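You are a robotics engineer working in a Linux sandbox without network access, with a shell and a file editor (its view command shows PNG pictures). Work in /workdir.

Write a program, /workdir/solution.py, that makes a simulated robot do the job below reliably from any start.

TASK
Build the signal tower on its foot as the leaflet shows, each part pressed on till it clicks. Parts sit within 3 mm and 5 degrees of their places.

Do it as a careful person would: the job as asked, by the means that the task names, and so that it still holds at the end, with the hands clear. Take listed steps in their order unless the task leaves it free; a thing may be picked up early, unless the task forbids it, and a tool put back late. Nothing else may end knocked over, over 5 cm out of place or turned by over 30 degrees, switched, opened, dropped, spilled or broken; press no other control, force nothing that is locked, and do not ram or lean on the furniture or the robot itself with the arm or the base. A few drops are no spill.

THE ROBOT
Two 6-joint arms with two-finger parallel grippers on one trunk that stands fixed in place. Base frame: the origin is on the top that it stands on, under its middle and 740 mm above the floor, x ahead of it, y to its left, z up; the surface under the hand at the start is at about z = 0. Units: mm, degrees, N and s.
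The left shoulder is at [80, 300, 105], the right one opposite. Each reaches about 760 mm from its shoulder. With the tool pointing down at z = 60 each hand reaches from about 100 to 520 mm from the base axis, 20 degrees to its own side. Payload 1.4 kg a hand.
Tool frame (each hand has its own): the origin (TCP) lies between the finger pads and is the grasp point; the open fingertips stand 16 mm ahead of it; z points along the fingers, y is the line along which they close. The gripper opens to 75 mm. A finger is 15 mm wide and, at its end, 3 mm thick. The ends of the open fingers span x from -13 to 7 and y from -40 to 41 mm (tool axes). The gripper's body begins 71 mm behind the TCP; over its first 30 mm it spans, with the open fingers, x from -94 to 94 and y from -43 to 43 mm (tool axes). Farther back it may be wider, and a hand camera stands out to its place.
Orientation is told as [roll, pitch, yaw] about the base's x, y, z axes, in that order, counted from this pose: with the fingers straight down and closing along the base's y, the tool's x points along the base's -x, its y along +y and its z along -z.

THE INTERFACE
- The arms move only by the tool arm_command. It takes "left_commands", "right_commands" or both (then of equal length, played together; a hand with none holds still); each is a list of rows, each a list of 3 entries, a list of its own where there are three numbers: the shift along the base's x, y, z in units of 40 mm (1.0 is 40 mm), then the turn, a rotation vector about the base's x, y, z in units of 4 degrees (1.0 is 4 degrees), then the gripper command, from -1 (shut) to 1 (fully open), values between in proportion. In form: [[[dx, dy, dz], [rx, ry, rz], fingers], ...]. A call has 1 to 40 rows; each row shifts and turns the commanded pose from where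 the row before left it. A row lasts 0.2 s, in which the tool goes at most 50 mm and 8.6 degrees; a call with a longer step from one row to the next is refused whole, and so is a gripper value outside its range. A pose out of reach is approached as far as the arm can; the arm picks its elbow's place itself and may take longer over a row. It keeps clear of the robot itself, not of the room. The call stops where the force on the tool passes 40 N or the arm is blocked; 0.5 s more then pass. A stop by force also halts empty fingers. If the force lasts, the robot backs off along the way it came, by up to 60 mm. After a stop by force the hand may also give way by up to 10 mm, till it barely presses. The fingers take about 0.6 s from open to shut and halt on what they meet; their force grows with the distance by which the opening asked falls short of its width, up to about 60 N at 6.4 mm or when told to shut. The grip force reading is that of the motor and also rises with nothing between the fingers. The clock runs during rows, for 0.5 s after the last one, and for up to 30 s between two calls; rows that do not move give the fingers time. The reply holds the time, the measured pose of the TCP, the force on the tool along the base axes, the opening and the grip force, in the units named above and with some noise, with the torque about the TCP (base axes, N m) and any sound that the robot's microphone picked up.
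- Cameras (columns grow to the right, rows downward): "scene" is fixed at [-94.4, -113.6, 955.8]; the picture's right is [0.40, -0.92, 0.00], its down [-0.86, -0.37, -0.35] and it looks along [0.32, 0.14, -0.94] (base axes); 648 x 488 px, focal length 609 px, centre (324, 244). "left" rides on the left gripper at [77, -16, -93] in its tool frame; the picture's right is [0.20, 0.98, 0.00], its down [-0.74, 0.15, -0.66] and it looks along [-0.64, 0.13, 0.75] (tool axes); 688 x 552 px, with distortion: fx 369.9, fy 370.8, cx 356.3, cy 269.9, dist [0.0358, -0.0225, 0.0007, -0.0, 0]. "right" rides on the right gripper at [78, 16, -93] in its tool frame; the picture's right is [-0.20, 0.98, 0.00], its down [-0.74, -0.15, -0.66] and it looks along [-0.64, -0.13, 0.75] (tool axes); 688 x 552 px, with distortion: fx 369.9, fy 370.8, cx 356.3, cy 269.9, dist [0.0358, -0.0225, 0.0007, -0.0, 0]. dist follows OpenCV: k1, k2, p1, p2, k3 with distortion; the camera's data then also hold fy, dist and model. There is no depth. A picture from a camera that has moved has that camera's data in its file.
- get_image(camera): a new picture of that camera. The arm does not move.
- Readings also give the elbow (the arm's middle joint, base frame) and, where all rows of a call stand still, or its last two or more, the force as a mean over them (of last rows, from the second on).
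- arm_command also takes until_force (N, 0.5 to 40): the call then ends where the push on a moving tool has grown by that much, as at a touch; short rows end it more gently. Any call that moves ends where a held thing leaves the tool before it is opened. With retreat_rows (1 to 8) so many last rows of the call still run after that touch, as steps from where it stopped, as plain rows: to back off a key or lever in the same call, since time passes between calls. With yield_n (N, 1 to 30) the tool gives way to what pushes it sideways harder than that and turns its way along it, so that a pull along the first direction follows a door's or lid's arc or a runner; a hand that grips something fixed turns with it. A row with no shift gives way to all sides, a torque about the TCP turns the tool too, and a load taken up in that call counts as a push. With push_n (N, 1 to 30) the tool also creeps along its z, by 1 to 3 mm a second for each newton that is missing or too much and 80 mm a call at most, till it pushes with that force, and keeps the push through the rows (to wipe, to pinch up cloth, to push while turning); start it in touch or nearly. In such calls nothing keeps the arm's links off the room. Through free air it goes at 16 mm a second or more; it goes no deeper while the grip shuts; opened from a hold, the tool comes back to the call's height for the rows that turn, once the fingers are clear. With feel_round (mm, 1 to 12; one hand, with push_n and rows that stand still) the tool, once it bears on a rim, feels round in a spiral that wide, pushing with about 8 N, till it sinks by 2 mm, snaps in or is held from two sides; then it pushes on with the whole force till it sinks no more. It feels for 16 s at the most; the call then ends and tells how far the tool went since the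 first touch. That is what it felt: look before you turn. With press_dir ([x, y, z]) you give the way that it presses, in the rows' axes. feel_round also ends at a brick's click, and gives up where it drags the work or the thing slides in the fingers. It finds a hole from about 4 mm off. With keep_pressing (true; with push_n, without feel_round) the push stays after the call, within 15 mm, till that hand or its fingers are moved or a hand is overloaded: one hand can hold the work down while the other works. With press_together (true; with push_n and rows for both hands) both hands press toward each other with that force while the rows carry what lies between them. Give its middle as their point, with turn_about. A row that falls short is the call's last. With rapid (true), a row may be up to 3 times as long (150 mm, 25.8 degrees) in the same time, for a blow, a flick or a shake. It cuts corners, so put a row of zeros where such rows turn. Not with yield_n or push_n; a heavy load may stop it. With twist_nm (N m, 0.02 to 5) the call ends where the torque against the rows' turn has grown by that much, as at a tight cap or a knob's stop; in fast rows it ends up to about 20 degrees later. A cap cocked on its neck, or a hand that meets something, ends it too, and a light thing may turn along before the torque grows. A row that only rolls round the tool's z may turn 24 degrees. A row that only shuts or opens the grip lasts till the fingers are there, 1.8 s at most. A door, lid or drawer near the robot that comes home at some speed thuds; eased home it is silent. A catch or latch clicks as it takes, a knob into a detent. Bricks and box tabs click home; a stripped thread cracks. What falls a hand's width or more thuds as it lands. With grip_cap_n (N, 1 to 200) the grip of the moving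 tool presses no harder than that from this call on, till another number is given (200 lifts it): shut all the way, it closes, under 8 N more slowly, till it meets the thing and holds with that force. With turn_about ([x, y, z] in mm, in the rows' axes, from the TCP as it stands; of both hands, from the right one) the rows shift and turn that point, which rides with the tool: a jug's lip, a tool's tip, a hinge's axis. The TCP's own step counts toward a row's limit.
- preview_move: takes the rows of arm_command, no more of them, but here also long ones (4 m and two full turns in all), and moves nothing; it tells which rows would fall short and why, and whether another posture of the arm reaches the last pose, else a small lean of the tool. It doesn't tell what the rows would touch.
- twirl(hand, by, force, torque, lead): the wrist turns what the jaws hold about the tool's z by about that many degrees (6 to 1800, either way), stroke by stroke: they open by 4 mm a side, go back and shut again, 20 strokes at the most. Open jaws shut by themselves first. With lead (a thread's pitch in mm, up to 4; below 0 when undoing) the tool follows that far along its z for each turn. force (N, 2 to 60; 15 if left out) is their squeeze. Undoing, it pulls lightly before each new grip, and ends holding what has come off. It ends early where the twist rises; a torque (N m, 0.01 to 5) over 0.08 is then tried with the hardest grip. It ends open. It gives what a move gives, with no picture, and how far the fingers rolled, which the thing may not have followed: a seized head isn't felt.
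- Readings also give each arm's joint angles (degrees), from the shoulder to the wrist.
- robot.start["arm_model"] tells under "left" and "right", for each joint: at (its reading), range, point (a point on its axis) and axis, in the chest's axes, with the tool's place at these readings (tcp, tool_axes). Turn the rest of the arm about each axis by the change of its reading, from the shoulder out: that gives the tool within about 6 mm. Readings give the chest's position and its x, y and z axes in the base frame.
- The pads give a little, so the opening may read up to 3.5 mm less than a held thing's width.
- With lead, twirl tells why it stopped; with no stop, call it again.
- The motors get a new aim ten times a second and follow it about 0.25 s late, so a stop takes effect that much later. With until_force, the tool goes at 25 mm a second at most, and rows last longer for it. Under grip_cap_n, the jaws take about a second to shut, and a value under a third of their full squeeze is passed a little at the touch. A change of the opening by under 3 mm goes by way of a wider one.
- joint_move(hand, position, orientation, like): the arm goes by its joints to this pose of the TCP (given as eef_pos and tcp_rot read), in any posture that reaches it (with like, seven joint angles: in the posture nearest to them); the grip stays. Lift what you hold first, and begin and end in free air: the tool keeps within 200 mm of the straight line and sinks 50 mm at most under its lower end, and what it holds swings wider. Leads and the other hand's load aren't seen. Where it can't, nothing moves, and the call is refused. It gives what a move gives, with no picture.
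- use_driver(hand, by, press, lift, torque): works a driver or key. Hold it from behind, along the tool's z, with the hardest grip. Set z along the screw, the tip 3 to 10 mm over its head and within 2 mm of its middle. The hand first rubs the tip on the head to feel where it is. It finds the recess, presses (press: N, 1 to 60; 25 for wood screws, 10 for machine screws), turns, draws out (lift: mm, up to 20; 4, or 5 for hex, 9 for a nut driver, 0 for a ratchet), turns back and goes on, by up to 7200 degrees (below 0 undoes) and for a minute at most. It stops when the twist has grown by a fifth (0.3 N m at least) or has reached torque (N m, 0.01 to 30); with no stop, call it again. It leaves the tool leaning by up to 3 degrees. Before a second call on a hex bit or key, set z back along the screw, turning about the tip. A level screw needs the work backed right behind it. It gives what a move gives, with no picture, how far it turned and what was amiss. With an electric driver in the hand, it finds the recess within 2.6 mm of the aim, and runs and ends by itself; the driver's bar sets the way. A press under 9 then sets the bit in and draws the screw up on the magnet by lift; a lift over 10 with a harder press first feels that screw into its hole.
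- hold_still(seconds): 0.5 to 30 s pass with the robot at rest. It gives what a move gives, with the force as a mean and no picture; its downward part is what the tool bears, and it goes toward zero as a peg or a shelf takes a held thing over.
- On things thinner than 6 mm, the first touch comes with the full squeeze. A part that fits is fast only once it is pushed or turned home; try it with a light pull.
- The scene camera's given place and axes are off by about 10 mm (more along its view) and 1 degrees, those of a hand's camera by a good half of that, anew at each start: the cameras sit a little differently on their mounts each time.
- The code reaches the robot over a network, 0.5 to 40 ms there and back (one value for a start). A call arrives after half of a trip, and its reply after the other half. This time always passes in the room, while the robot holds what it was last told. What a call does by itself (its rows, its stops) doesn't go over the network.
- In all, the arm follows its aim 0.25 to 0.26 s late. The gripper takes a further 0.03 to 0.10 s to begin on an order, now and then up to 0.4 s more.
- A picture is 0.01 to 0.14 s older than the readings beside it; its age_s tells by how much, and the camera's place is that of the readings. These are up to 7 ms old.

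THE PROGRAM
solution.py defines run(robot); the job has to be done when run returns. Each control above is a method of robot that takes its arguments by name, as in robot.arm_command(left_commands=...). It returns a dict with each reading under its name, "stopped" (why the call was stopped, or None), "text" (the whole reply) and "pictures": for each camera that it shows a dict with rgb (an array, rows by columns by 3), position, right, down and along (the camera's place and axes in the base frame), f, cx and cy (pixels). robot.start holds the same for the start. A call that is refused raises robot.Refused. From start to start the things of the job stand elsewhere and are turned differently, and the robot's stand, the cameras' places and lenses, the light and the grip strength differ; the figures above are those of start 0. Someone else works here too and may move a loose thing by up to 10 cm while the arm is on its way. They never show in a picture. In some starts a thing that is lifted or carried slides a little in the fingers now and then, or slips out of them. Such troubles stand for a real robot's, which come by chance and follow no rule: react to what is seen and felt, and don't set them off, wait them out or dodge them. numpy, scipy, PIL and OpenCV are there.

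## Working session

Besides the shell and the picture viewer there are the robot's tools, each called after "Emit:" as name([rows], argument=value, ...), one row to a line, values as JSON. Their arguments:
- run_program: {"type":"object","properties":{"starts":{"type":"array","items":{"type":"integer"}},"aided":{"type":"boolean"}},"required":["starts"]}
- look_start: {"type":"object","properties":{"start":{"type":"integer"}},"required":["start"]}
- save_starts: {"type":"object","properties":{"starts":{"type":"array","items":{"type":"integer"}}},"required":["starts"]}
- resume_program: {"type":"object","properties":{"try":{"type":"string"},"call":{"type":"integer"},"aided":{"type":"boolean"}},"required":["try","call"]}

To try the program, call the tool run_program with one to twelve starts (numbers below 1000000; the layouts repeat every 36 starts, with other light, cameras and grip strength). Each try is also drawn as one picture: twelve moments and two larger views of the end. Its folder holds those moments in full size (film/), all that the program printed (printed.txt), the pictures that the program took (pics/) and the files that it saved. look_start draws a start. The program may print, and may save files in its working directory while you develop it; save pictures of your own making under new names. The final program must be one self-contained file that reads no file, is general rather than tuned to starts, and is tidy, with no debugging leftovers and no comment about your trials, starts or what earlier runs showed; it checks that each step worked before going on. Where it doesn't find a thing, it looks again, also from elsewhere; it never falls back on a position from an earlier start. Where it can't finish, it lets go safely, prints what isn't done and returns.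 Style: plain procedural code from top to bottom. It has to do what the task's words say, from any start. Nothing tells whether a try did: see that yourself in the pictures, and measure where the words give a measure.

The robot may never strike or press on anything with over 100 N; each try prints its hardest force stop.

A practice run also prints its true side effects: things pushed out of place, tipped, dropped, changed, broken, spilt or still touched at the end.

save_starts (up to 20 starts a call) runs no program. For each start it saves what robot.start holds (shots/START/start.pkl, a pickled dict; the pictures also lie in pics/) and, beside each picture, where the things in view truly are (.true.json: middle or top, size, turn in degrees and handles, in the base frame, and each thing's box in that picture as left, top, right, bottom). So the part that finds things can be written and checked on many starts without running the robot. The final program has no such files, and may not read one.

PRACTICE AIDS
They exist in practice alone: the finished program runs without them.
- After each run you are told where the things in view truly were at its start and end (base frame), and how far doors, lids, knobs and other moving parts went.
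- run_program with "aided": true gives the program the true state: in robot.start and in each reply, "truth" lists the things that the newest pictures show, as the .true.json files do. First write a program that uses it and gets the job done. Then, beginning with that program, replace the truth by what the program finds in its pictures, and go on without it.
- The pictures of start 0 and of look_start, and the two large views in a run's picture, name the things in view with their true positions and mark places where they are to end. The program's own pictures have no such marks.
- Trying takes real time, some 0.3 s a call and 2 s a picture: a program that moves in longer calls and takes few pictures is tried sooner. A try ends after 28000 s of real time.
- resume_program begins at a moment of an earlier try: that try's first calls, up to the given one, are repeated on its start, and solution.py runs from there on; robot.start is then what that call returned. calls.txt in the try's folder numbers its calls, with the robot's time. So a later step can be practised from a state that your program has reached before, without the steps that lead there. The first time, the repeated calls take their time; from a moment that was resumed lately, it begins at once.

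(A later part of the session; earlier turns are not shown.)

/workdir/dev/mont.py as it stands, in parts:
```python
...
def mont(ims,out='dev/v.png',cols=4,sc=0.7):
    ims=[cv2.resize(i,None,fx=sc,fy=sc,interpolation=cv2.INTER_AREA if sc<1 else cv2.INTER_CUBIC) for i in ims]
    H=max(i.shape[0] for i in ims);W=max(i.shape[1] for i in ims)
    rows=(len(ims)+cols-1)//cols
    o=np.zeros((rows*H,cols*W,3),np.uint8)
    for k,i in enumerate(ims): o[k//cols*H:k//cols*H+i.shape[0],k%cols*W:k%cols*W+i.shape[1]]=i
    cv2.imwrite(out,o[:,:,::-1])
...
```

```bash
cd /workdir
python3 -c "
import json,pickle
for s in (0,36,7,43,79,18,54,90,31,67,103):
    t=json.load(open(f'shots/{s}/pics/000_scene.true.json'))['things']
    p=pickle.load(open(f'shots/{s}/start.pkl','rb'))
    print(s,p['pictures']['scene']['position'],p['pictures']['scene']['f'],' '.join(f\"{x['name'].replace(' ','')[:7]}{x['centre'][0]:.0f},{x['centre'][1]:.0f}\" for x in t if x['size'][0]==50 or x['name']=='leaflet')[:120])
"
```

```text
0 [ -94.4 -113.6  955.8] 609.0 blackte314,103 greenla34,-101 greenle271,300 yellowl98,41 yellowl270,189 redlamp168,-102 redlens240,-188 greybuz355,-85 
36 [-104.6   16.5  962.5] 670.4 blackte314,103 greenla34,-101 greenle271,300 yellowl98,41 yellowl270,189 redlamp168,-102 redlens240,-188 greybuz355,-85 
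7 [-920.7 1269.2 1498.4] 670.4 blackte182,-24 greenla179,-210 greenle7,102 yellowl388,259 yellowl436,160 redlamp256,84 redlens98,-111 greybuz289,-166 w
43 [  -6.3  -37.7 1026.4] 480.0 blackte182,-24 greenla179,-210 greenle7,102 yellowl388,259 yellowl436,160 redlamp256,84 redlens98,-111 greybuz289,-166 w
79 [-270.1  782.8 1008.4] 670.4 blackte182,-24 greenla179,-210 greenle7,102 yellowl388,259 yellowl436,160 redlamp256,84 redlens98,-111 greybuz289,-166 w
18 [-220.9  581.6  599.9] 670.4 blackte244,297 greenla-18,-177 greenle170,77 yellowl390,209 yellowl293,24 redlamp88,75 redlens288,-196 greybuz162,-249 w
54 [-349.2  767.8  888.9] 670.4 blackte244,297 greenla-18,-177 greenle170,77 yellowl390,209 yellowl293,24 redlamp88,75 redlens288,-196 greybuz162,-249 w
90 [ -22.9 -119.3  953.8] 560.7 blackte244,297 greenla-18,-177 greenle170,77 yellowl390,209 yellowl293,24 redlamp88,75 redlens288,-196 greybuz162,-249 w
31 [-207.5 -470.3  888.4] 580.3 blackte219,12 greenla283,-290 greenle121,85 yellowl178,-239 yellowl378,-115 redlamp341,125 redlens331,4 greybuz331,-379 
67 [ -15.2   41.4 1056.8] 529.4 blackte219,12 greenla283,-290 greenle121,85 yellowl178,-239 yellowl378,-115 redlamp341,125 redlens331,4 greybuz331,-379 
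103 [-539.1 1131.9 1078.7] 670.4 blackte219,12 greenla283,-290 greenle121,85 yellowl178,-239 yellowl378,-115 redlamp341,125 redlens331,4 greybuz331,-379 
```

```bash
cd /workdir; ls; ls dev runs; cat dev/vis.py
```

```text
dev
pics
runs
shots
solution.py
start0
dev:
V.pkl
base.py
dims.py
exp_common.py
fing.py
fing2.py
kin.py
mont.py
sheet.py
sheet0.png
sheet1.png
sheet2.png
sheet3.png
t1.py
t2.py
t3.py
t4.py
t5.py
v.png
vis.py

runs:
002_start1
004_start1
005_start1
006_start16
007_start16
008_start6
009_start6
010_start6
011_start6
import numpy as np, cv2
from scipy.spatial.transform import Rotation as Ro
UP=np.array([0,0,1.])
def unit(v): return v/np.linalg.norm(v,axis=-1,keepdims=True)
def rv(v): return Ro.from_rotvec(v).as_matrix()
def circle(r,z,step=2.0,x=0,y=0):
    t=np.linspace(0,2*np.pi,max(int(2*np.pi*r/step),8),endpoint=False)
    return np.c_[x+r*np.cos(t),y+r*np.sin(t),0*t+z,-np.sin(t),np.cos(t),0*t]
def line(a,b,step=2.0):
    a=np.array(a,float);d=np.array(b)-a;n=max(int(np.linalg.norm(d)/step),1)
    return np.c_[a+np.outer((np.arange(n)+.5)/n,d),np.tile(unit(d),(n,1))]
def plate(h=5,w=40,s=32.5,sr=4.3):
    c=[(1,1),(-1,1),(-1,-1),(1,-1)]
    return np.vstack([line((w*c[i-1][0],w*c[i-1][1],h),(w*c[i][0],w*c[i][1],h),2.5) for i in range(4)]+[circle(sr,h+.3,2,s*x,s*y) for x,y in c])
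def mk(cyl,rings,marks=None):
    return dict(cyl=cyl,rings=rings,marks=marks)
def spig(h,r=20,c=.4): return [(r,h),(r-c,h+5-c)]
SHAPES={
 'base':mk([(25,0,24),(19.8,24,28.6)],[(25,0),(25,24),(20,24),(19.6,28.6),(13,29),(6,29)]),
 'lamp':mk([(25,0,11),(19.8,11,15.6),(8,16,38)],[(25,0),(25,11),(20,11),(19.6,15.6),(8,16),(8,38)]),
 'lens':mk([(25,0,32),(19.8,32,36.6)],[(25,0),(25,32),(20,32),(19.6,36.6),(16,37)]),
 'buzzer':mk([(25,0,22),(19.8,22,26.6)],[(25,0),(25,22),(20,22),(19.6,26.6)]),
 'cap':mk([(25,0,12)],[(25,0),(25,12)]),
 'foot':mk([(12,5,25),(9,25,34)],[(12,5),(12,25),(9,25),(8.6,34.5)],plate()),
}
def view(pic):
    img=np.log(pic['rgb'].astype(np.float32)+25)
    R=np.array([pic['right'],pic['down'],pic['along']],float)
    u,_,vt=np.linalg.svd(R)
    return dict(rgb=pic['rgb'],img=cv2.GaussianBlur(img,(0,0),0.8),R=u@vt,p=np.array(pic['position'],float),
        f=np.array([pic['f'],pic.get('fy',pic['f'])]),c=np.array([pic['cx'],pic['cy']])-0.5,dist=np.array(pic.get('dist',np.zeros(5)),float))
def project(v,P):
    Q=(P-v['p'])@v['R'].T
    z=np.maximum(Q[...,2],5)
    x=Q[...,0]/z;y=Q[...,1]/z
    k1,k2,p1,p2,k3=v['dist']
    r2=np.minimum(x*x+y*y,2);k=1+r2*(k1+r2*(k2+r2*k3))
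    return np.stack([x*k+2*p1*x*y+p2*(r2+2*x*x),y*k+p1*(r2+2*y*y)+2*p2*x*y],-1)*v['f']+v['c']
def rays(v,uv):
    K=np.array([[v['f'][0],0,v['c'][0]],[0,v['f'][1],v['c'][1]],[0,0,1]])
    x=cv2.undistortPoints(np.array(uv,float).reshape(-1,1,2),K,v['dist']).reshape(-1,2)
    return unit(np.c_[x,np.ones(len(x))]@v['R'])
def sample(img,uv):
    s=uv.shape[:-1];m=uv.reshape(-1,2).astype(np.float32);n=len(m)
    m=np.vstack([m,np.zeros((-n%512,2),np.float32)]).reshape(-1,512,2)
    o=cv2.remap(img,m,None,cv2.INTER_LINEAR,borderMode=cv2.BORDER_REPLICATE)
    return o.reshape(-1,*img.shape[2:])[:n].reshape(*s,*img.shape[2:])
def hidden(P,eye,cyls):
    d=eye-P;out=np.zeros(len(P),bool)
    A=(d[:,:2]**2).sum(1)+1e-9;B=(d[:,:2]*P[:,:2]).sum(1);dz=np.where(np.abs(d[:,2])<1e-6,1e-6,d[:,2])
    for r,z0,z1 in cyls:
        disc=B*B-A*((P[:,:2]**2).sum(1)-(r-0.3)**2);s=np.sqrt(np.maximum(disc,0))
        ta=(z0+.1-P[:,2])/dz;tb=(z1-.3-P[:,2])/dz
        lo=np.maximum(np.maximum((-B-s)/A,np.minimum(ta,tb)),1e-3);hi=np.minimum((-B+s)/A,np.maximum(ta,tb))
        out|=(disc>0)&(hi>lo+1e-3)
    return out
def outline(shape,eye,step=2.0):
    E=[circle(r,z,step) for r,z in shape['rings']]
    d=np.hypot(eye[0],eye[1]);b=np.arctan2(eye[1],eye[0])
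    for r,z0,z1 in shape['cyl']:
        w=np.arccos(min(r/max(d,1e-3),1))
        E.append(np.vstack([line((r*np.cos(t),r*np.sin(t),z0+.5),(r*np.cos(t),r*np.sin(t),z1-.5),step) for t in (b-w,b+w)]))
    if shape['marks'] is not None: E.append(shape['marks'])
    K=np.concatenate([np.full(len(e),k) for k,e in enumerate(E)]);E=np.vstack(E)
    ok=~hidden(E[:,:3],eye,shape['cyl'])
    return E[ok,:3],E[ok,3:],K[ok]
def placed(v,shape,p,R,step=2.0):
    P,T,K=outline(shape,(v['p']-p)@R,step)
    P=P@R.T+p;uv=project(v,P);t=unit(project(v,P+0.2*T@R.T)-uv+1e-9)
    h,w=v['img'].shape[:2]
    ok=(uv[:,0]>3)&(uv[:,1]>3)&(uv[:,0]<w-4)&(uv[:,1]<h-4)
    if 'mask' in v: ok&=sample(v['mask'],uv)<0.5
    return P[ok],uv[ok],np.c_[t[:,1],-t[:,0]][ok],K[ok]
def edges(v,uv,n,reach):
    o=np.arange(-reach-1.5,reach+1.6,0.5)
    t=np.c_[-n[:,1],n[:,0]]
    pr=sum(sample(v['img'],uv[:,None]+n[:,None]*o[None,:,None]+s*t[:,None]) for s in (-1.5,0,1.5))/3
    g=np.linalg.norm(pr[:,2:]-pr[:,:-2],axis=2);o=o[1:-1]
    peak=(g[:,1:-1]>=g[:,2:])&(g[:,1:-1]>g[:,:-2])
    val=np.sqrt(g[:,1:-1])*peak*np.exp(-0.5*(o[1:-1]/(0.6*reach+0.5))**2)
    i=val.argmax(1)+1;j=np.arange(len(uv))
    a,b,c=g[j,i-1],g[j,i],g[j,i+1]
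    off=o[i]+0.25*np.clip((a-c)/np.minimum(a-2*b+c,-1e-6),-1,1)
    return off,np.where(val.max(1)>0,b,0)
def refine(v,shape,p,R,R0=None,tilt_sd=5,reaches=(6,4,3,2,2,1.5,1.5)):
    R0=R if R0 is None else R0
    for reach in reaches:
        P,uv,n,K=placed(v,shape,p,R)
        if len(P)<20: return None
        off,g=edges(v,uv,n,reach)
        moves=[np.tile(e,(len(P),1)) for e in np.eye(3)]+[np.cross(e,P-p)*np.pi/180 for e in R.T]
        Jm=np.array([((project(v,P+0.1*m)-uv)*n).sum(1)*10 for m in moves]).T
        prior=1/np.array([30,30,30,tilt_sd,tilt_sd,10]);goal=np.r_[0,0,0,np.degrees(np.cross(R[:,2],R0[:,2])@R)]
        x=np.zeros(6)
        for it in range(6):
            w=np.clip(g/0.08,0,1)**2/(1+((off-Jm@x)/(0.3*reach))**2)**2*0.5
            H=Jm.T@(Jm*w[:,None])+np.diag(prior**2)
            x=np.linalg.solve(H,Jm.T@(w*off)+prior**2*goal)
        p=p+x[:3];R=R@rv(np.radians(x[3:]))
    res=off-Jm@x
    return dict(p=p,R=R,a=R[:,2],share=np.mean((np.abs(res)<0.9)&(g>0.025)),cov=np.linalg.inv(H),n=len(P),res=res,K=K,g=g,uv=uv,nrm=n,J=Jm,w=w,P=P)
def search(v,shape,p,R,span,step,zs=(0,),keep=4):
    P,uv,n,K=placed(v,shape,p,R,3.0)
    r=np.arange(-span,span+.01,step)
    D=np.array([(x,y,z) for z in zs for x in r for y in r if x*x+y*y<=span*span+1])@R.T
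    px=step*v['f'][0]/np.linalg.norm(p-v['p'])
    img=cv2.GaussianBlur(v['img'],(0,0),max(0.35*px,0.3))
    U=project(v,P[None]+D[:,None]);d=max(0.5*px,1)
    t=np.c_[-n[:,1],n[:,0]]
    gn=np.linalg.norm(sample(img,U+d*n)-sample(img,U-d*n),axis=2)
    gt=np.linalg.norm(sample(img,U+d*t)-sample(img,U-d*t),axis=2)
    s=((gn-gt)/(gn+gt+0.06)).mean(1)
    out=[]
    for i in np.argsort(-s):
        if all(np.linalg.norm(D[i]-o)>2.2*step for o in out): out.append(D[i])
        if len(out)==keep: break
    return [p+o for o in out]
def locate(v,shape,p,R=np.eye(3),span=24,zs=(-16,-8,0,8,16),tilt_sd=5):
    fits=[refine(v,shape,q,R,tilt_sd=tilt_sd) for q in search(v,shape,p,R,span,2.0,zs,6)]
    return max([f for f in fits if f],key=lambda f:f['share'])
def draw(v,fs,sc=3,half=110):
    fs=fs if isinstance(fs,list) else [fs]
    U=np.vstack([f['uv'] for f in fs]);c=((U.min(0)+U.max(0))/2).round()
    M=np.array([[-sc,0,sc*(c[0]+half)],[0,-sc,sc*(c[1]+half)]],float)
    im=cv2.warpAffine((255*(v['rgb']/255.)**0.7).astype(np.uint8),M,(int(2*half*sc),int(2*half*sc)),flags=cv2.INTER_CUBIC)
    for f in fs:
      for u,r,g in zip(f['uv']@M[:,:2].T+M[:,2],f['res'],f['g']):
        cv2.circle(im,(int(u[0]*8),int(u[1]*8)),8,(0,255,255) if abs(r)<0.9 and g>0.025 else (255,0,255),-1,cv2.LINE_AA,3)
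    return im
```

```bash
cd /workdir; cat dev/exp_common.py; cat dev/base.py; cat dev/kin.py; cat dev/mont.py
```

```text
FINGER=np.array([[4.9,17.3,-36.1],[4.5,7.3,-11.0],[4.2,2.6,16.8],[3.3,0.1,16.9],[-7.8,0.6,18.0],[-20.7,0.7,4.0],[-43.5,2.2,-21.2],[-6.6,-0.1,16.3],[-19.0,-0.1,2.0],[-36.7,1.1,-17.7]])
SEG=[(0,1,1,14),(1,2,1,12),(2,3,1,3),(0,1,-1,14),(1,2,-1,12),(2,3,-1,3),(3,4,-1,5),(4,5,-1,10),(5,6,-1,8),(3,7,1,4),(7,8,1,10),(8,9,1,10)]
def calib(h,pic,r):
    v=view(pic);R=rot(r[h+'_tcp_rot']);p=np.array(r[h+'_eef_pos']);v['p']=(v['p']-p)@R;v['R']=v['R']@R
    side=1 if h=='right' else -1;P=[];T=[]
    for a,b,s,n in SEG:
        m=np.array([1,s*side,1]);t=(np.arange(n)+.5)/n
        P.append((FINGER[a]+np.outer(t,FINGER[b]-FINGER[a])+[0,r[h+'_finger_gap']/2,0])*m);T.append(np.tile(unit(FINGER[b]-FINGER[a])*m*(-m[1]),(n,1)))
    P=np.vstack(P);T=np.vstack(T)
    moved=lambda x:dict(v,p=v['p']+x[:3],R=v['R']@rv(np.radians(x[3:])).T)
    def meas(x):
        uv=project(moved(x),P);t=unit(project(moved(x),P+.2*T)-uv);return uv,np.c_[t[:,1],-t[:,0]]
    uv,n=meas(np.zeros(6));g=np.arange(-45,46,2.);D=np.array([(a,b) for a in g for b in g]);g=v['img'].mean(2)
    d=D[np.clip(sample(g,uv+D[:,None]+3*n)-sample(g,uv+D[:,None]-3*n),-.3,.3).mean(1).argmax()]
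    x=np.r_[-(d[0]*v['R'][0]+d[1]*v['R'][1])*125/370,0,0,0];pr=1/np.array([3.5,3.5,3.5,.5,.5,.5])**2
    for reach in (10,8,6,4,3,2,2,1.5):
        uv,n=meas(x);off,s=edges(v,uv,n,reach)
        A=np.array([((project(moved(x+.01*d),P)-uv)*n).sum(1)*100 for d in np.eye(6)]).T
        W=np.clip(s/.15,0,1)**2/(1+(off/(.4*reach))**2)
        x=x+np.linalg.solve(A.T@(A*W[:,None])+np.diag(pr),A.T@(W*off)-pr*x)
    print('calib',h,x.round(1),np.median(np.abs(off)).round(2))
    S['mount'+h]=(v['R']@x[:3],moved(x)['R']@v['R'].T)
def look(h,tag=''):
    v=view(pic(h,tag)['pictures'][h]);d,Q=S['mount'+h]
    v['p']=v['p']+d@v['R'];v['R']=Q@v['R'];LOG[-1]['pose']=(v['p'],v['R']);return v
def tcp(h): return np.array(S['r'][h+'_eef_pos']),rot(S['r'][h+'_tcp_rot'])
def between(a,b):
    c=np.cross(a,b);return rv(c/max(np.linalg.norm(c),1e-9)*np.arctan2(np.linalg.norm(c),a@b))
SHAPES={
 'base':mk([(25,0,24),(20,24,28.6)],[(25,0),(25,24),(20,24),(19.8,28.6),(13.4,29),(6.7,29)]),
 'lamp':mk([(25,0,12),(20,12,16.4),(8,17,38)],[(25,0),(25,11.7),(20,12),(20,16.2),(8,17),(8,37.5)]),
 'lens':mk([(25,0,32),(20,32,36.4)],[(25,0),(24.8,31.7),(20,32),(20,36),(15.7,37)]),
 'buzzer':mk([(25,0,22),(20,22,26.4)],[(25,0),(25,21.6),(20,22),(20,26)]),
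 'cap':mk([(25,0,12)],[(25,0),(25,12)]),
 'foot':mk([(12.3,5,25),(9,25,34.3)],[(12.5,5),(12.3,25),(9,25),(8.7,34.3)],plate()),
}
RISE=dict(foot=25,base=24,lamp=12,lens=32,buzzer=22,cap=17)
def stack(kinds):
    """tower model with its origin at the top seat"""
    top=sum(RISE[k] for k in kinds);z=-top;cyl=[];rings=[];marks=None
    for i,k in enumerate(kinds):
        s=SHAPES[k];last=i==len(kinds)-1
        if last or i>=len(kinds)-4:
            cyl+=[(r,a+z,b+z) for r,a,b in (s['cyl'] if last else s['cyl'][:1])]
            rings+=[(r,a+z) for r,a in (s['rings'] if last else s['rings'][:1])]
            if k=='foot': marks=s['marks']+[0,0,z,0,0,0]
        z+=RISE[k]
    return mk(cyl,rings,marks)
def shade(v,shape,f):
    P=np.vstack([circle(r+1,z)[:,:3] for r,a,b in shape['cyl'][:1] for z in (a-1,b)])@f['R'].T+f['p']
    m=np.zeros(v['img'].shape[:2],np.float32);cv2.fillConvexPoly(m,cv2.convexHull(project(v,P).astype(np.int32)),1);return dict(v,mask=m)
def save(im):
    S['n']=S.get('n',0)+1;cv2.imwrite(f"fit{S['n']:03d}.png",im[:,:,::-1])
def settle(h,p,R,tol=0.8,n=3):
    for i in range(n):
        if np.linalg.norm(tcp(h)[0]-p)<tol: break
        go(h,p,R,tag='  fix')
import numpy as np, time, pickle
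from scipy.spatial.transform import Rotation as Ro
DOWN=np.diag([-1.,1,-1])
def rv(v): return Ro.from_rotvec(v).as_matrix()
def rot(rpy): return Ro.from_euler('xyz',rpy,degrees=True).as_matrix()@DOWN
def pose(yaw,lean): return rv([0,0,np.radians(yaw)])@rv([0,-np.radians(lean),0])@DOWN
S={};LOG=[]
def show(tag,h):
    r=S['r']
    extra=[l for l in r['text'].split('\n') if not l.startswith(('left_','right_','chest','time_s')) and 'joints allow' not in l]
    print(tag,r['time_s'],r[h+'_eef_pos'],r[h+'_tcp_rot'],'F',r[h+'_force'],'gap',r[h+'_finger_gap'],r[h+'_grasp_force'],r['stopped'] or '',*extra)
def go(h,p,R,g=None,step=30,tag='go',**kw):
    r=S['r']
    if g is not None: S[h]=g
    g=S.get(h,1)
    p0=np.array(r[h+'_eef_pos']); R0=rot(r[h+'_tcp_rot'])
    d=np.array(p)-p0; w=Ro.from_matrix(R@R0.T).as_rotvec(degrees=True)
    n=int(max(np.linalg.norm(d)/step,np.linalg.norm(w)/6,0))+1
    S['r']=S['robot'].arm_command(**{h+'_commands':[[list(d/n/40),list(w/n/4),g]]*n},**kw)
    show(f'{tag} {np.round(p,1)}',h)
def rel(h,d,n=1,g=None,w=(0,0,0),**kw):
    if g is not None: S[h]=g
    g=S.get(h,1)
    S['r']=S['robot'].arm_command(**{h+'_commands':[[list(np.array(d)/n/40),list(np.array(w)/n/4),g]]*n},**kw)
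    show(f'rel {np.round(d,1)} {kw}',h)
def pic(c,tag=''):
    r=S['robot'].get_image(camera=c)
    LOG.append(dict(tag=tag,cam=c,pic=r['pictures'][c],truth=r.get('truth'),read={k:v for k,v in S['r'].items() if k not in('pictures','text')}))
    pickle.dump(LOG,open('log.pkl','wb'))
    return r
def find(name,t=None):
    return [np.array(x['centre']) for x in (t or S['robot'].start['truth']) if x['name']==name][0]
def azim(h,p): return np.degrees(np.arctan2(p[1]-(300 if h=='left' else -300),p[0]-60))
def show(tag,h):
    r=S['r']
    extra=[l[:90] for l in r['text'].split('\n') if not l.startswith(('left_','right_','chest','time_s','stopped')) and 'joints allow' not in l]
    print(tag,r[h+'_eef_pos'],r[h+'_tcp_rot'],'F',r[h+'_force'],'g',r[h+'_finger_gap'],(r['stopped'] or '')[-90:-45],*extra)
def heard(): return 'heard' in S['r']['text']
def tr(h,*names):
    print([(x['name'][:9],x['centre'][:2],x['foot_top_z'][0],x['tilt']) for x in pic(h)['truth'] if any(n in x['name'] for n in names)])
import numpy as np, pickle
from scipy.spatial.transform import Rotation as Ro
DOWN=np.diag([-1.,1,-1])
def rv(v): return Ro.from_rotvec(v).as_matrix()
def rot(rpy): return Ro.from_euler('xyz',rpy,degrees=True).as_matrix()@DOWN
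J=[0,1,3,4,5,6]
def fk(m,q,chest=np.array([0,0,105.])):
    R=np.eye(3);t=np.zeros(3);pts=[];axs=[]
    for j,a in zip(J,q):
        ax=np.array(m['axis'][j]);ax=ax/np.linalg.norm(ax);p=np.array(m['point'][j])
        pts.append(R@p+t+chest);axs.append(R@ax)
        Q=rv(ax*np.radians(a-m['at'][j]))
        t=t+R@(p-Q@p);R=R@Q
    return R@np.array(m['tcp'])+t+chest,R@np.array(m['tool_axes']).T,np.array(pts),np.array(axs)
def ik(m,p,R,q0):
    q=np.array(q0,float)
    for i in range(40):
        p1,R1,pts,axs=fk(m,q)
        e=np.r_[p-p1,200*Ro.from_matrix(R@R1.T).as_rotvec()]
        if np.linalg.norm(e)<0.05: return q
        Jm=np.vstack([np.cross(axs,p1-pts).T,200*axs.T])
        d=np.degrees(np.linalg.solve(Jm.T@Jm+25*np.eye(6),Jm.T@e))
        q+=d*min(1,25/np.abs(d).max())
    return None
def pose(yaw,lean): return rv([0,0,np.radians(yaw)])@rv([0,-np.radians(lean),0])@DOWN
if __name__=='__main__':
    s=pickle.load(open('shots/1/start.pkl','rb'));m=s['arm_model']['right']
    for q,p,r in [([33.3,39.0,53.1,87.6,90.5,33.8],[379.9,-62.6,120.7],[-0.2,-0.6,-0.5]),([47.3,28.7,77,75,89.9,17.3],[289.9,-30.9,88.4],[-0.2,0.7,30])]:
        a,b,_,_=fk(m,q);print(a-p,Ro.from_matrix(b@rot(r).T).as_rotvec(degrees=True))
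    rg=np.array(m['range'])[J]
    for lean in (-20,-10,0,10,15,20,25,30,40,50):
        out=[]
        for r in (60,100,130,160,200,250,300,350,400,450,500,550,600):
            zs=[]
            for z in range(10,340,10):
                q=ik(m,np.array([60+r,-300,z]),pose(0,lean),[0,25,73,82,90,0])
                if q is not None and (q>rg[:,0]+2).all() and (q<rg[:,1]-2).all(): zs.append(z)
            out.append(f'{r}:{min(zs)}-{max(zs)}' if zs else f'{r}:--')
        print(lean,' '.join(out))
import cv2,numpy as np,pickle,sys
def mont(ims,out='dev/v.png',cols=4,sc=0.7):
    ims=[cv2.resize(i,None,fx=sc,fy=sc,interpolation=cv2.INTER_AREA if sc<1 else cv2.INTER_CUBIC) for i in ims]
    H=max(i.shape[0] for i in ims);W=max(i.shape[1] for i in ims)
    rows=(len(ims)+cols-1)//cols
    o=np.zeros((rows*H,cols*W,3),np.uint8)
    for k,i in enumerate(ims): o[k//cols*H:k//cols*H+i.shape[0],k%cols*W:k%cols*W+i.shape[1]]=i
    cv2.imwrite(out,o[:,:,::-1])
if __name__=='__main__':
    L=pickle.load(open(sys.argv[1],'rb'))
    idx=eval(sys.argv[2]) if len(sys.argv)>2 else range(len(L))
    ims=[]
    for i in idx:
        im=L[i]['pic']['rgb']
        im=np.ascontiguousarray(im[::-1,::-1] if L[i]['cam']!='scene' else im)
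        cv2.putText(im,f"{i} {L[i]['tag']}",(5,25),0,0.8,(255,255,0),2);ims.append(im)
    mont(ims,cols=int(sys.argv[3]) if len(sys.argv)>3 else 4,sc=float(sys.argv[4]) if len(sys.argv)>4 else 0.6)
```

```bash
cd /workdir; sed -n '/^def pick/,$p' runs/008_start6/solution.py; ls shots/0 shots/0/pics; cat shots/0/pics/*scene*.true.json | head -c 2500
```

```text
def pick(h,name,k,lean):
    c=find(name)*[1,1,0];R=pose(azim(h,c),lean)
    go(h,c+[0,0,75],R,1)
    for z in (45,2.5):
        v=look(h,name);f=locate(v,SHAPES[k],c,tilt_sd=3);c=f['p'];p,Rt=tcp(h)
        print('seen',f['p'].round(1),np.degrees(f['a'][:2]).round(1),round(f['share'],2))
        tip=p+Rt@[-2,0,17];e=between(f['a'],UP)@(f['p']-tip)
        Rn=between(f['a'],UP).T@pose(azim(h,c),lean)
        hh=z if z>10 else dict(base=6,lamp=2.5,lens=8,buzzer=6,cap=2.5)[k]
        goal=tip+e+[0,0,hh]-Rn@[-2,0,17]
        go(h,goal,Rn,step=15);settle(h,goal,Rn,1.2,2)
    v=look(h,'low');p,Rt=tcp(h);f=locate(v,SHAPES[k],p+Rt@[-2,0,17]-[0,0,hh],f['R'],8,(-4,0,4))
    print('low',((f['p']-p)@Rt).round(1),(f['a']@Rt).round(3),round(f['share'],2))
    rel(h,[0,0,0],4,-1)
    rel(h,[0,0,70],4)
    v=look(h,'held');p2,R2=tcp(h);f=locate(v,SHAPES[k],p2+R2@((f['p']-p)@Rt),R2@Rt.T@f['R'],8,(-4,0,4))
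    print('held',((f['p']-p2)@R2).round(1),(f['a']@R2).round(3),round(f['share'],2));save(draw(v,f,2,130))
    return (f['p']-p2)@R2,R2.T@f['R']
def place(h,k,kinds,seat,hp,hR,lean,push):
    tw=stack(kinds);TR=S.get('TR',np.eye(3));up=dict(foot=10,lamp=26).get(kinds[-1],5)
    R=pose(azim(h,seat),lean);p,_=tcp(h)
    go(h,[p[0],p[1],max(p[2],seat[2]+up+45)],R);go(h,seat+[0,0,up+30]-R@hp,R)
    for gap in (12,4,4,None):
        v=look(h,'over');p,Rt=tcp(h)
        f=locate(v,SHAPES[k],p+Rt@hp,Rt@hR,4,(-2,0,2));hp,hR=(f['p']-p)@Rt,Rt.T@f['R']
        t=locate(shade(v,SHAPES[k],f),tw,seat,TR,*((24,(-16,-8,0,8,16)) if gap==12 else (6,(-3,0,3))));seat,TR=t['p'],t['R']
        save(draw(v,[f,t],1.6,200))
        print('held',hp.round(1),hR[:,2].round(3),round(f['share'],2),'tower',seat.round(1),np.degrees(t['a'][:2]).round(1),round(t['share'],2),'rel',((f['p']-seat)@TR).round(1),np.degrees((f['a']@TR)[:2]).round(1))
        if gap is None: break
        Rn=between(f['a'],t['a'])@Rt;e=between(t['a'],UP)@(seat-f['p'])
        goal=f['p']+e+[0,0,up+gap]-Rn@hp
        go(h,goal,Rn,step=10);settle(h,goal,Rn,0.8,2)
    z0=tcp(h)[0][2]-((f['p']-seat)@TR)[2];print('home z',z0)
    if up>10: rel(h,[0,0,-(up-5)],4)
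    for pn in push:
        rel(h,[0,0,0],5,push_n=pn,feel_round=4,press_dir=[0,0,-1])
        if 'click' in S['r']['text'].split('chest axes')[-1] and 0: break
    v=look(h,'pressed');p,Rt=tcp(h);f=locate(v,SHAPES[k],p+Rt@hp,Rt@hR,4,(-2,0,2));save(draw(v,[f],1.6,200))
    print('held',((f['p']-p)@Rt).round(1),(f['a']@Rt).round(3))
    rel(h,[0,0,0],4,1);rel(h,[0,0,50],4)
    t=pic(h,'done')['truth'];print([x for x in t if np.linalg.norm(np.array(x['centre'][:2])-seat[:2])<40])
    return seat+[0,0,RISE[k]]
def run(robot):
    S['robot']=robot;S['r']=robot.start;h='right'
    calib(h,robot.start['pictures'][h],robot.start)
    go(h,[330,-250,140],pose(10,20))
    seat=np.array([295,-85,25.]);kinds=['foot']
    go(h,seat+[0,0,70],pose(azim(h,seat),10));v=look(h,'foot');t=locate(v,stack(kinds),seat,span=36);seat=t['p'];S['TR']=t['R'];print(seat,t['share']);save(draw(v,[t],1.6,200))
    for name,k in (('black terminal base','base'),('green lamp unit','lamp'),('green lens','lens')):
        p,R=tcp(h);c=find(name);go(h,[c[0],c[1],140],pose(azim(h,c),20))
        hp,hR=pick(h,name,k,20)
        seat=place(h,k,kinds,seat,hp,hR,20,(10,20,30));kinds.append(k)
shots/0:
pics
start.pkl

shots/0/pics:
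000_left.json
000_left.png
000_left.true.json
000_right.json
000_right.png
000_right.true.json
000_scene.json
000_scene.png
000_scene.true.json
{"time_s": 0.0, "things": [{"name": "black terminal base", "centre": [314.0, 103.0, 15.0], "size": [50.0, 50.0, 29.0], "yaw": 6.0, "tilt": 0, "foot_top_z": [0.0, 29.0], "box": [274, 167, 303, 199]}, {"name": "green lamp unit", "centre": [34.0, -101.0, 19.0], "size": [50.0, 50.0, 38.0], "yaw": -60.0, "tilt": 0, "foot_top_z": [0.0, 38.0], "box": [322, 363, 354, 396]}, {"name": "green lens", "centre": [271.0, 300.0, 19.0], "size": [50.0, 50.0, 37.0], "yaw": -11.0, "tilt": 0, "foot_top_z": [0.0, 37.0], "box": [160, 146, 192, 180]}, {"name": "yellow lamp unit", "centre": [98.0, 41.0, 19.0], "size": [50.0, 50.0, 38.0], "yaw": 122.0, "tilt": 0, "foot_top_z": [0.0, 38.0], "box": [255, 293, 286, 325]}, {"name": "yellow lens", "centre": [270.0, 189.0, 19.0], "size": [50.0, 50.0, 37.0], "yaw": 150.0, "tilt": 0, "foot_top_z": [0.0, 37.0], "box": [217, 168, 249, 203]}, {"name": "red lamp unit", "centre": [168.0, -102.0, 19.0], "size": [50.0, 50.0, 38.0], "yaw": 132.0, "tilt": 0, "foot_top_z": [0.0, 38.0], "box": [354, 287, 385, 319]}, {"name": "red lens", "centre": [240.0, -188.0, 19.0], "size": [50.0, 50.0, 37.0], "yaw": 45.0, "tilt": 0, "foot_top_z": [0.0, 37.0], "box": [417, 264, 452, 299]}, {"name": "grey buzzer", "centre": [355.0, -85.0, 14.0], "size": [50.0, 50.0, 27.0], "yaw": -179.0, "tilt": 0, "foot_top_z": [0.0, 27.0], "box": [384, 185, 414, 217]}, {"name": "white top cap", "centre": [115.0, 165.0, 9.0], "size": [50.0, 50.0, 17.0], "yaw": 162.0, "tilt": 0, "foot_top_z": [0.0, 17.0], "box": [191, 256, 222, 287]}, {"name": "orange finger pin", "centre": [270.0, 405.0, 24.0], "size": [13.0, 13.0, 37.0], "yaw": -90.0, "tilt": 0, "foot_top_z":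 [5.0, 42.0], "box": [116, 133, 127, 147]}, {"name": "leaflet", "centre": [523.0, -130.0, 133.0], "size": [420.0, 193.0, 265.0], "yaw": -88.0, "tilt": 0, "foot_top_z": [0.0, 265.0], "box": [326, 0, 646, 212]}, {"name": "brass air fitting", "centre": [175.0, 462.0, 20.0], "size": [14.0, 14.0, 30.0], "yaw": -90.0, "tilt": 0, "foot_top_z": [5.0, 36.0], "box": [59, 168, 69, 180]}, {"name": "brass air fitting", "centre": [175.0, 508.0, 20.0], "size": [14.0, 14.0, 30.0], "yaw": -90.0, "tilt": 0, "foot_top_z": [5.0, 36.0], "box": [35, 158, 48, 171]}, {"name": "leaflet", "centre": [499.0, 670.0, 133.0], "size": [420.0, 193.0, 265.0], "yaw": -90.0, "tilt": 0, "foot_top_z": [0.0, 265.0], "box": [0, 0, 173, 79]}]}
```

View /workdir/start0/pics/000_scene.png

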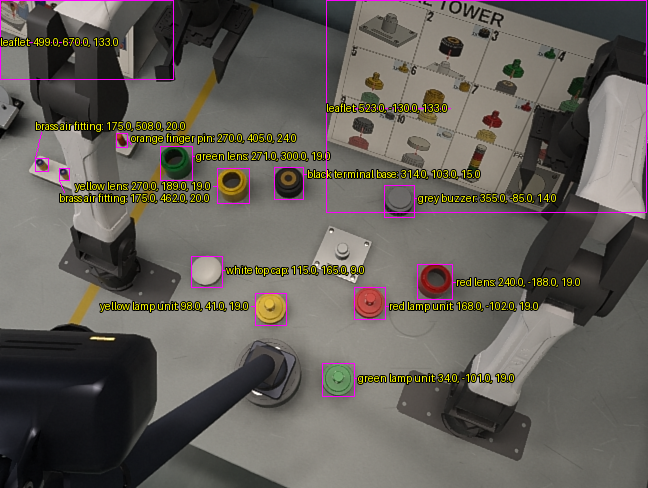

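```bash
cd /workdir; cat > dev/sheet.py <<'E'
import sys,cv2,numpy as np
sys.path.insert(0,'dev')
from mont import mont
ims=[]
for s in eval(sys.argv[1]):
    im=np.ascontiguousarray(cv2.imread(f'shots/{s}/pics/000_{sys.argv[2]}.png')[:,:,::-1]);cv2.putText(im,str(s),(5,25),0,0.8,(255,255,0),2);ims.append(im)
mont(ims,cols=int(sys.argv[3]),sc=float(sys.argv[4]))
E
python3 dev/sheet.py "[2,3,5,7,12,18]" scene 3 1; python3 -c "
import pickle;s=pickle.load(open('shots/1/start.pkl','rb'));print(s.keys());print(s['arm_model']);print({k:(v if k!='rgb' else v.shape) for k,v in s['pictures']['scene'].items()});print(s['text'][:3000])"
```

```text
dict_keys(['stopped', 'text', 'time_s', 'left_eef_pos', 'left_tcp_rot', 'left_force', 'left_moment', 'left_finger_gap', 'left_grasp_force', 'left_joint angles', 'left_elbow', 'right_eef_pos', 'right_tcp_rot', 'right_force', 'right_moment', 'right_finger_gap', 'right_grasp_force', 'right_joint angles', 'right_elbow', 'chest position', 'chest axes', 'pictures', 'arm_model'])
{'left': {'at': [0.26, 24.58, 0.0, 76.21, 78.83, 89.72, 0.48], 'range': [[-148.0, 173.0], [-88.0, 118.0], [0.0, 0.0], [2.0, 175.0], [-88.0, 88.0], [2.0, 178.0], [-118.0, 118.0]], 'point': [[60.0, 300.0, -40.9], [80.0, 299.9, 0.0], [80.0, 299.9, 0.0], [189.8, 299.4, 240.1], [441.7, 298.2, 253.2], [481.7, 298.1, 179.4], [442.4, 298.1, 143.9]], 'axis': [[0.0, 0.0, -1.0], [0.0046, 1.0, 0.0], [0.0, 0.0, 0.0], [0.0046, 1.0, 0.0], [0.0046, 1.0, 0.0], [1.0, -0.0046, 0.0065], [-0.0065, 0.005, 1.0]], 'slides': [False, False, False, False, False, False, False], 'tcp': [399.3, 297.2, 12.6], 'tool_axes': [[-1.0, -0.0038, -0.0065], [-0.0038, 1.0, -0.005], [0.0065, -0.005, -1.0]]}, 'right': {'at': [0.22, 24.9, 0.0, 72.72, 82.35, 89.71, 0.61], 'range': [[-148.0, 173.0], [-88.0, 118.0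], [0.0, 0.0], [2.0, 175.0], [-88.0, 88.0], [2.0, 178.0], [-118.0, 118.0]], 'point': [[60.0, -300.0, -40.9], [80.0, -299.9, 0.0], [80.0, -299.9, 0.0], [191.1, -299.5, 239.5], [441.9, -298.5, 266.5], [481.5, -298.4, 192.5], [442.0, -298.4, 157.2]], 'axis': [[0.0, 0.0, 1.0], [-0.0038, 1.0, 0.0], [0.0, 0.0, 0.0], [-0.0038, 1.0, 0.0], [-0.0038, 1.0, 0.0], [-1.0, -0.0038, -0.0005], [0.0005, 0.0051, -1.0]], 'slides': [False, False, False, False, False, False, False], 'tcp': [398.1, -297.4, 26.2], 'tool_axes': [[-1.0, 0.0068, -0.0005], [0.0068, 1.0, 0.0051], [0.0005, 0.0051, -1.0]]}}
{'position': array([-136.4,  -63.5, 1347.1]), 'right': array([ 0.2679, -0.9634,  0.    ]), 'down': array([-0.9101, -0.2531, -0.3283]), 'along': array([ 0.3163,  0.0879, -0.9446]), 'f': 670.4, 'cx': 324.0, 'cy': 244.0, 'age_s': 0.061, 'rgb': (488, 648, 3)}
time_s: 0.0
left_eef_pos: [399.1, 297.2, 117.7]
left_tcp_rot: [-0.3, -0.4, 0.2]
left_force: [0.3, -0.8, 0.4]
left_moment: [-0.01, -0.02, 0.0]
left_finger_gap: 74.9
left_grasp_force: 0.1
left_joint angles: [0.3, 24.6, 0.0, 76.2, 78.8, 89.7, 0.5]
left_elbow: [190.0, 299.0, 345.1]
right_eef_pos: [398.2, -297.4, 131.3]
right_tcp_rot: [0.3, 0.0, -0.4]
right_force: [-0.8, 0.3, -0.1]
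right_moment: [0.02, -0.03, 0.01]
right_finger_gap: 74.9
right_grasp_force: 0.1
right_joint angles: [0.2, 24.9, 0.0, 72.7, 82.4, 89.7, 0.6]
right_elbow: [190.9, -299.1, 345.1]
chest position: [0.0, 0.1, 104.9]
chest axes: [[1.0, 0.0, 0.0], [0.0, 1.0, 0.0], [0.0, 0.0, 1.0]]
```

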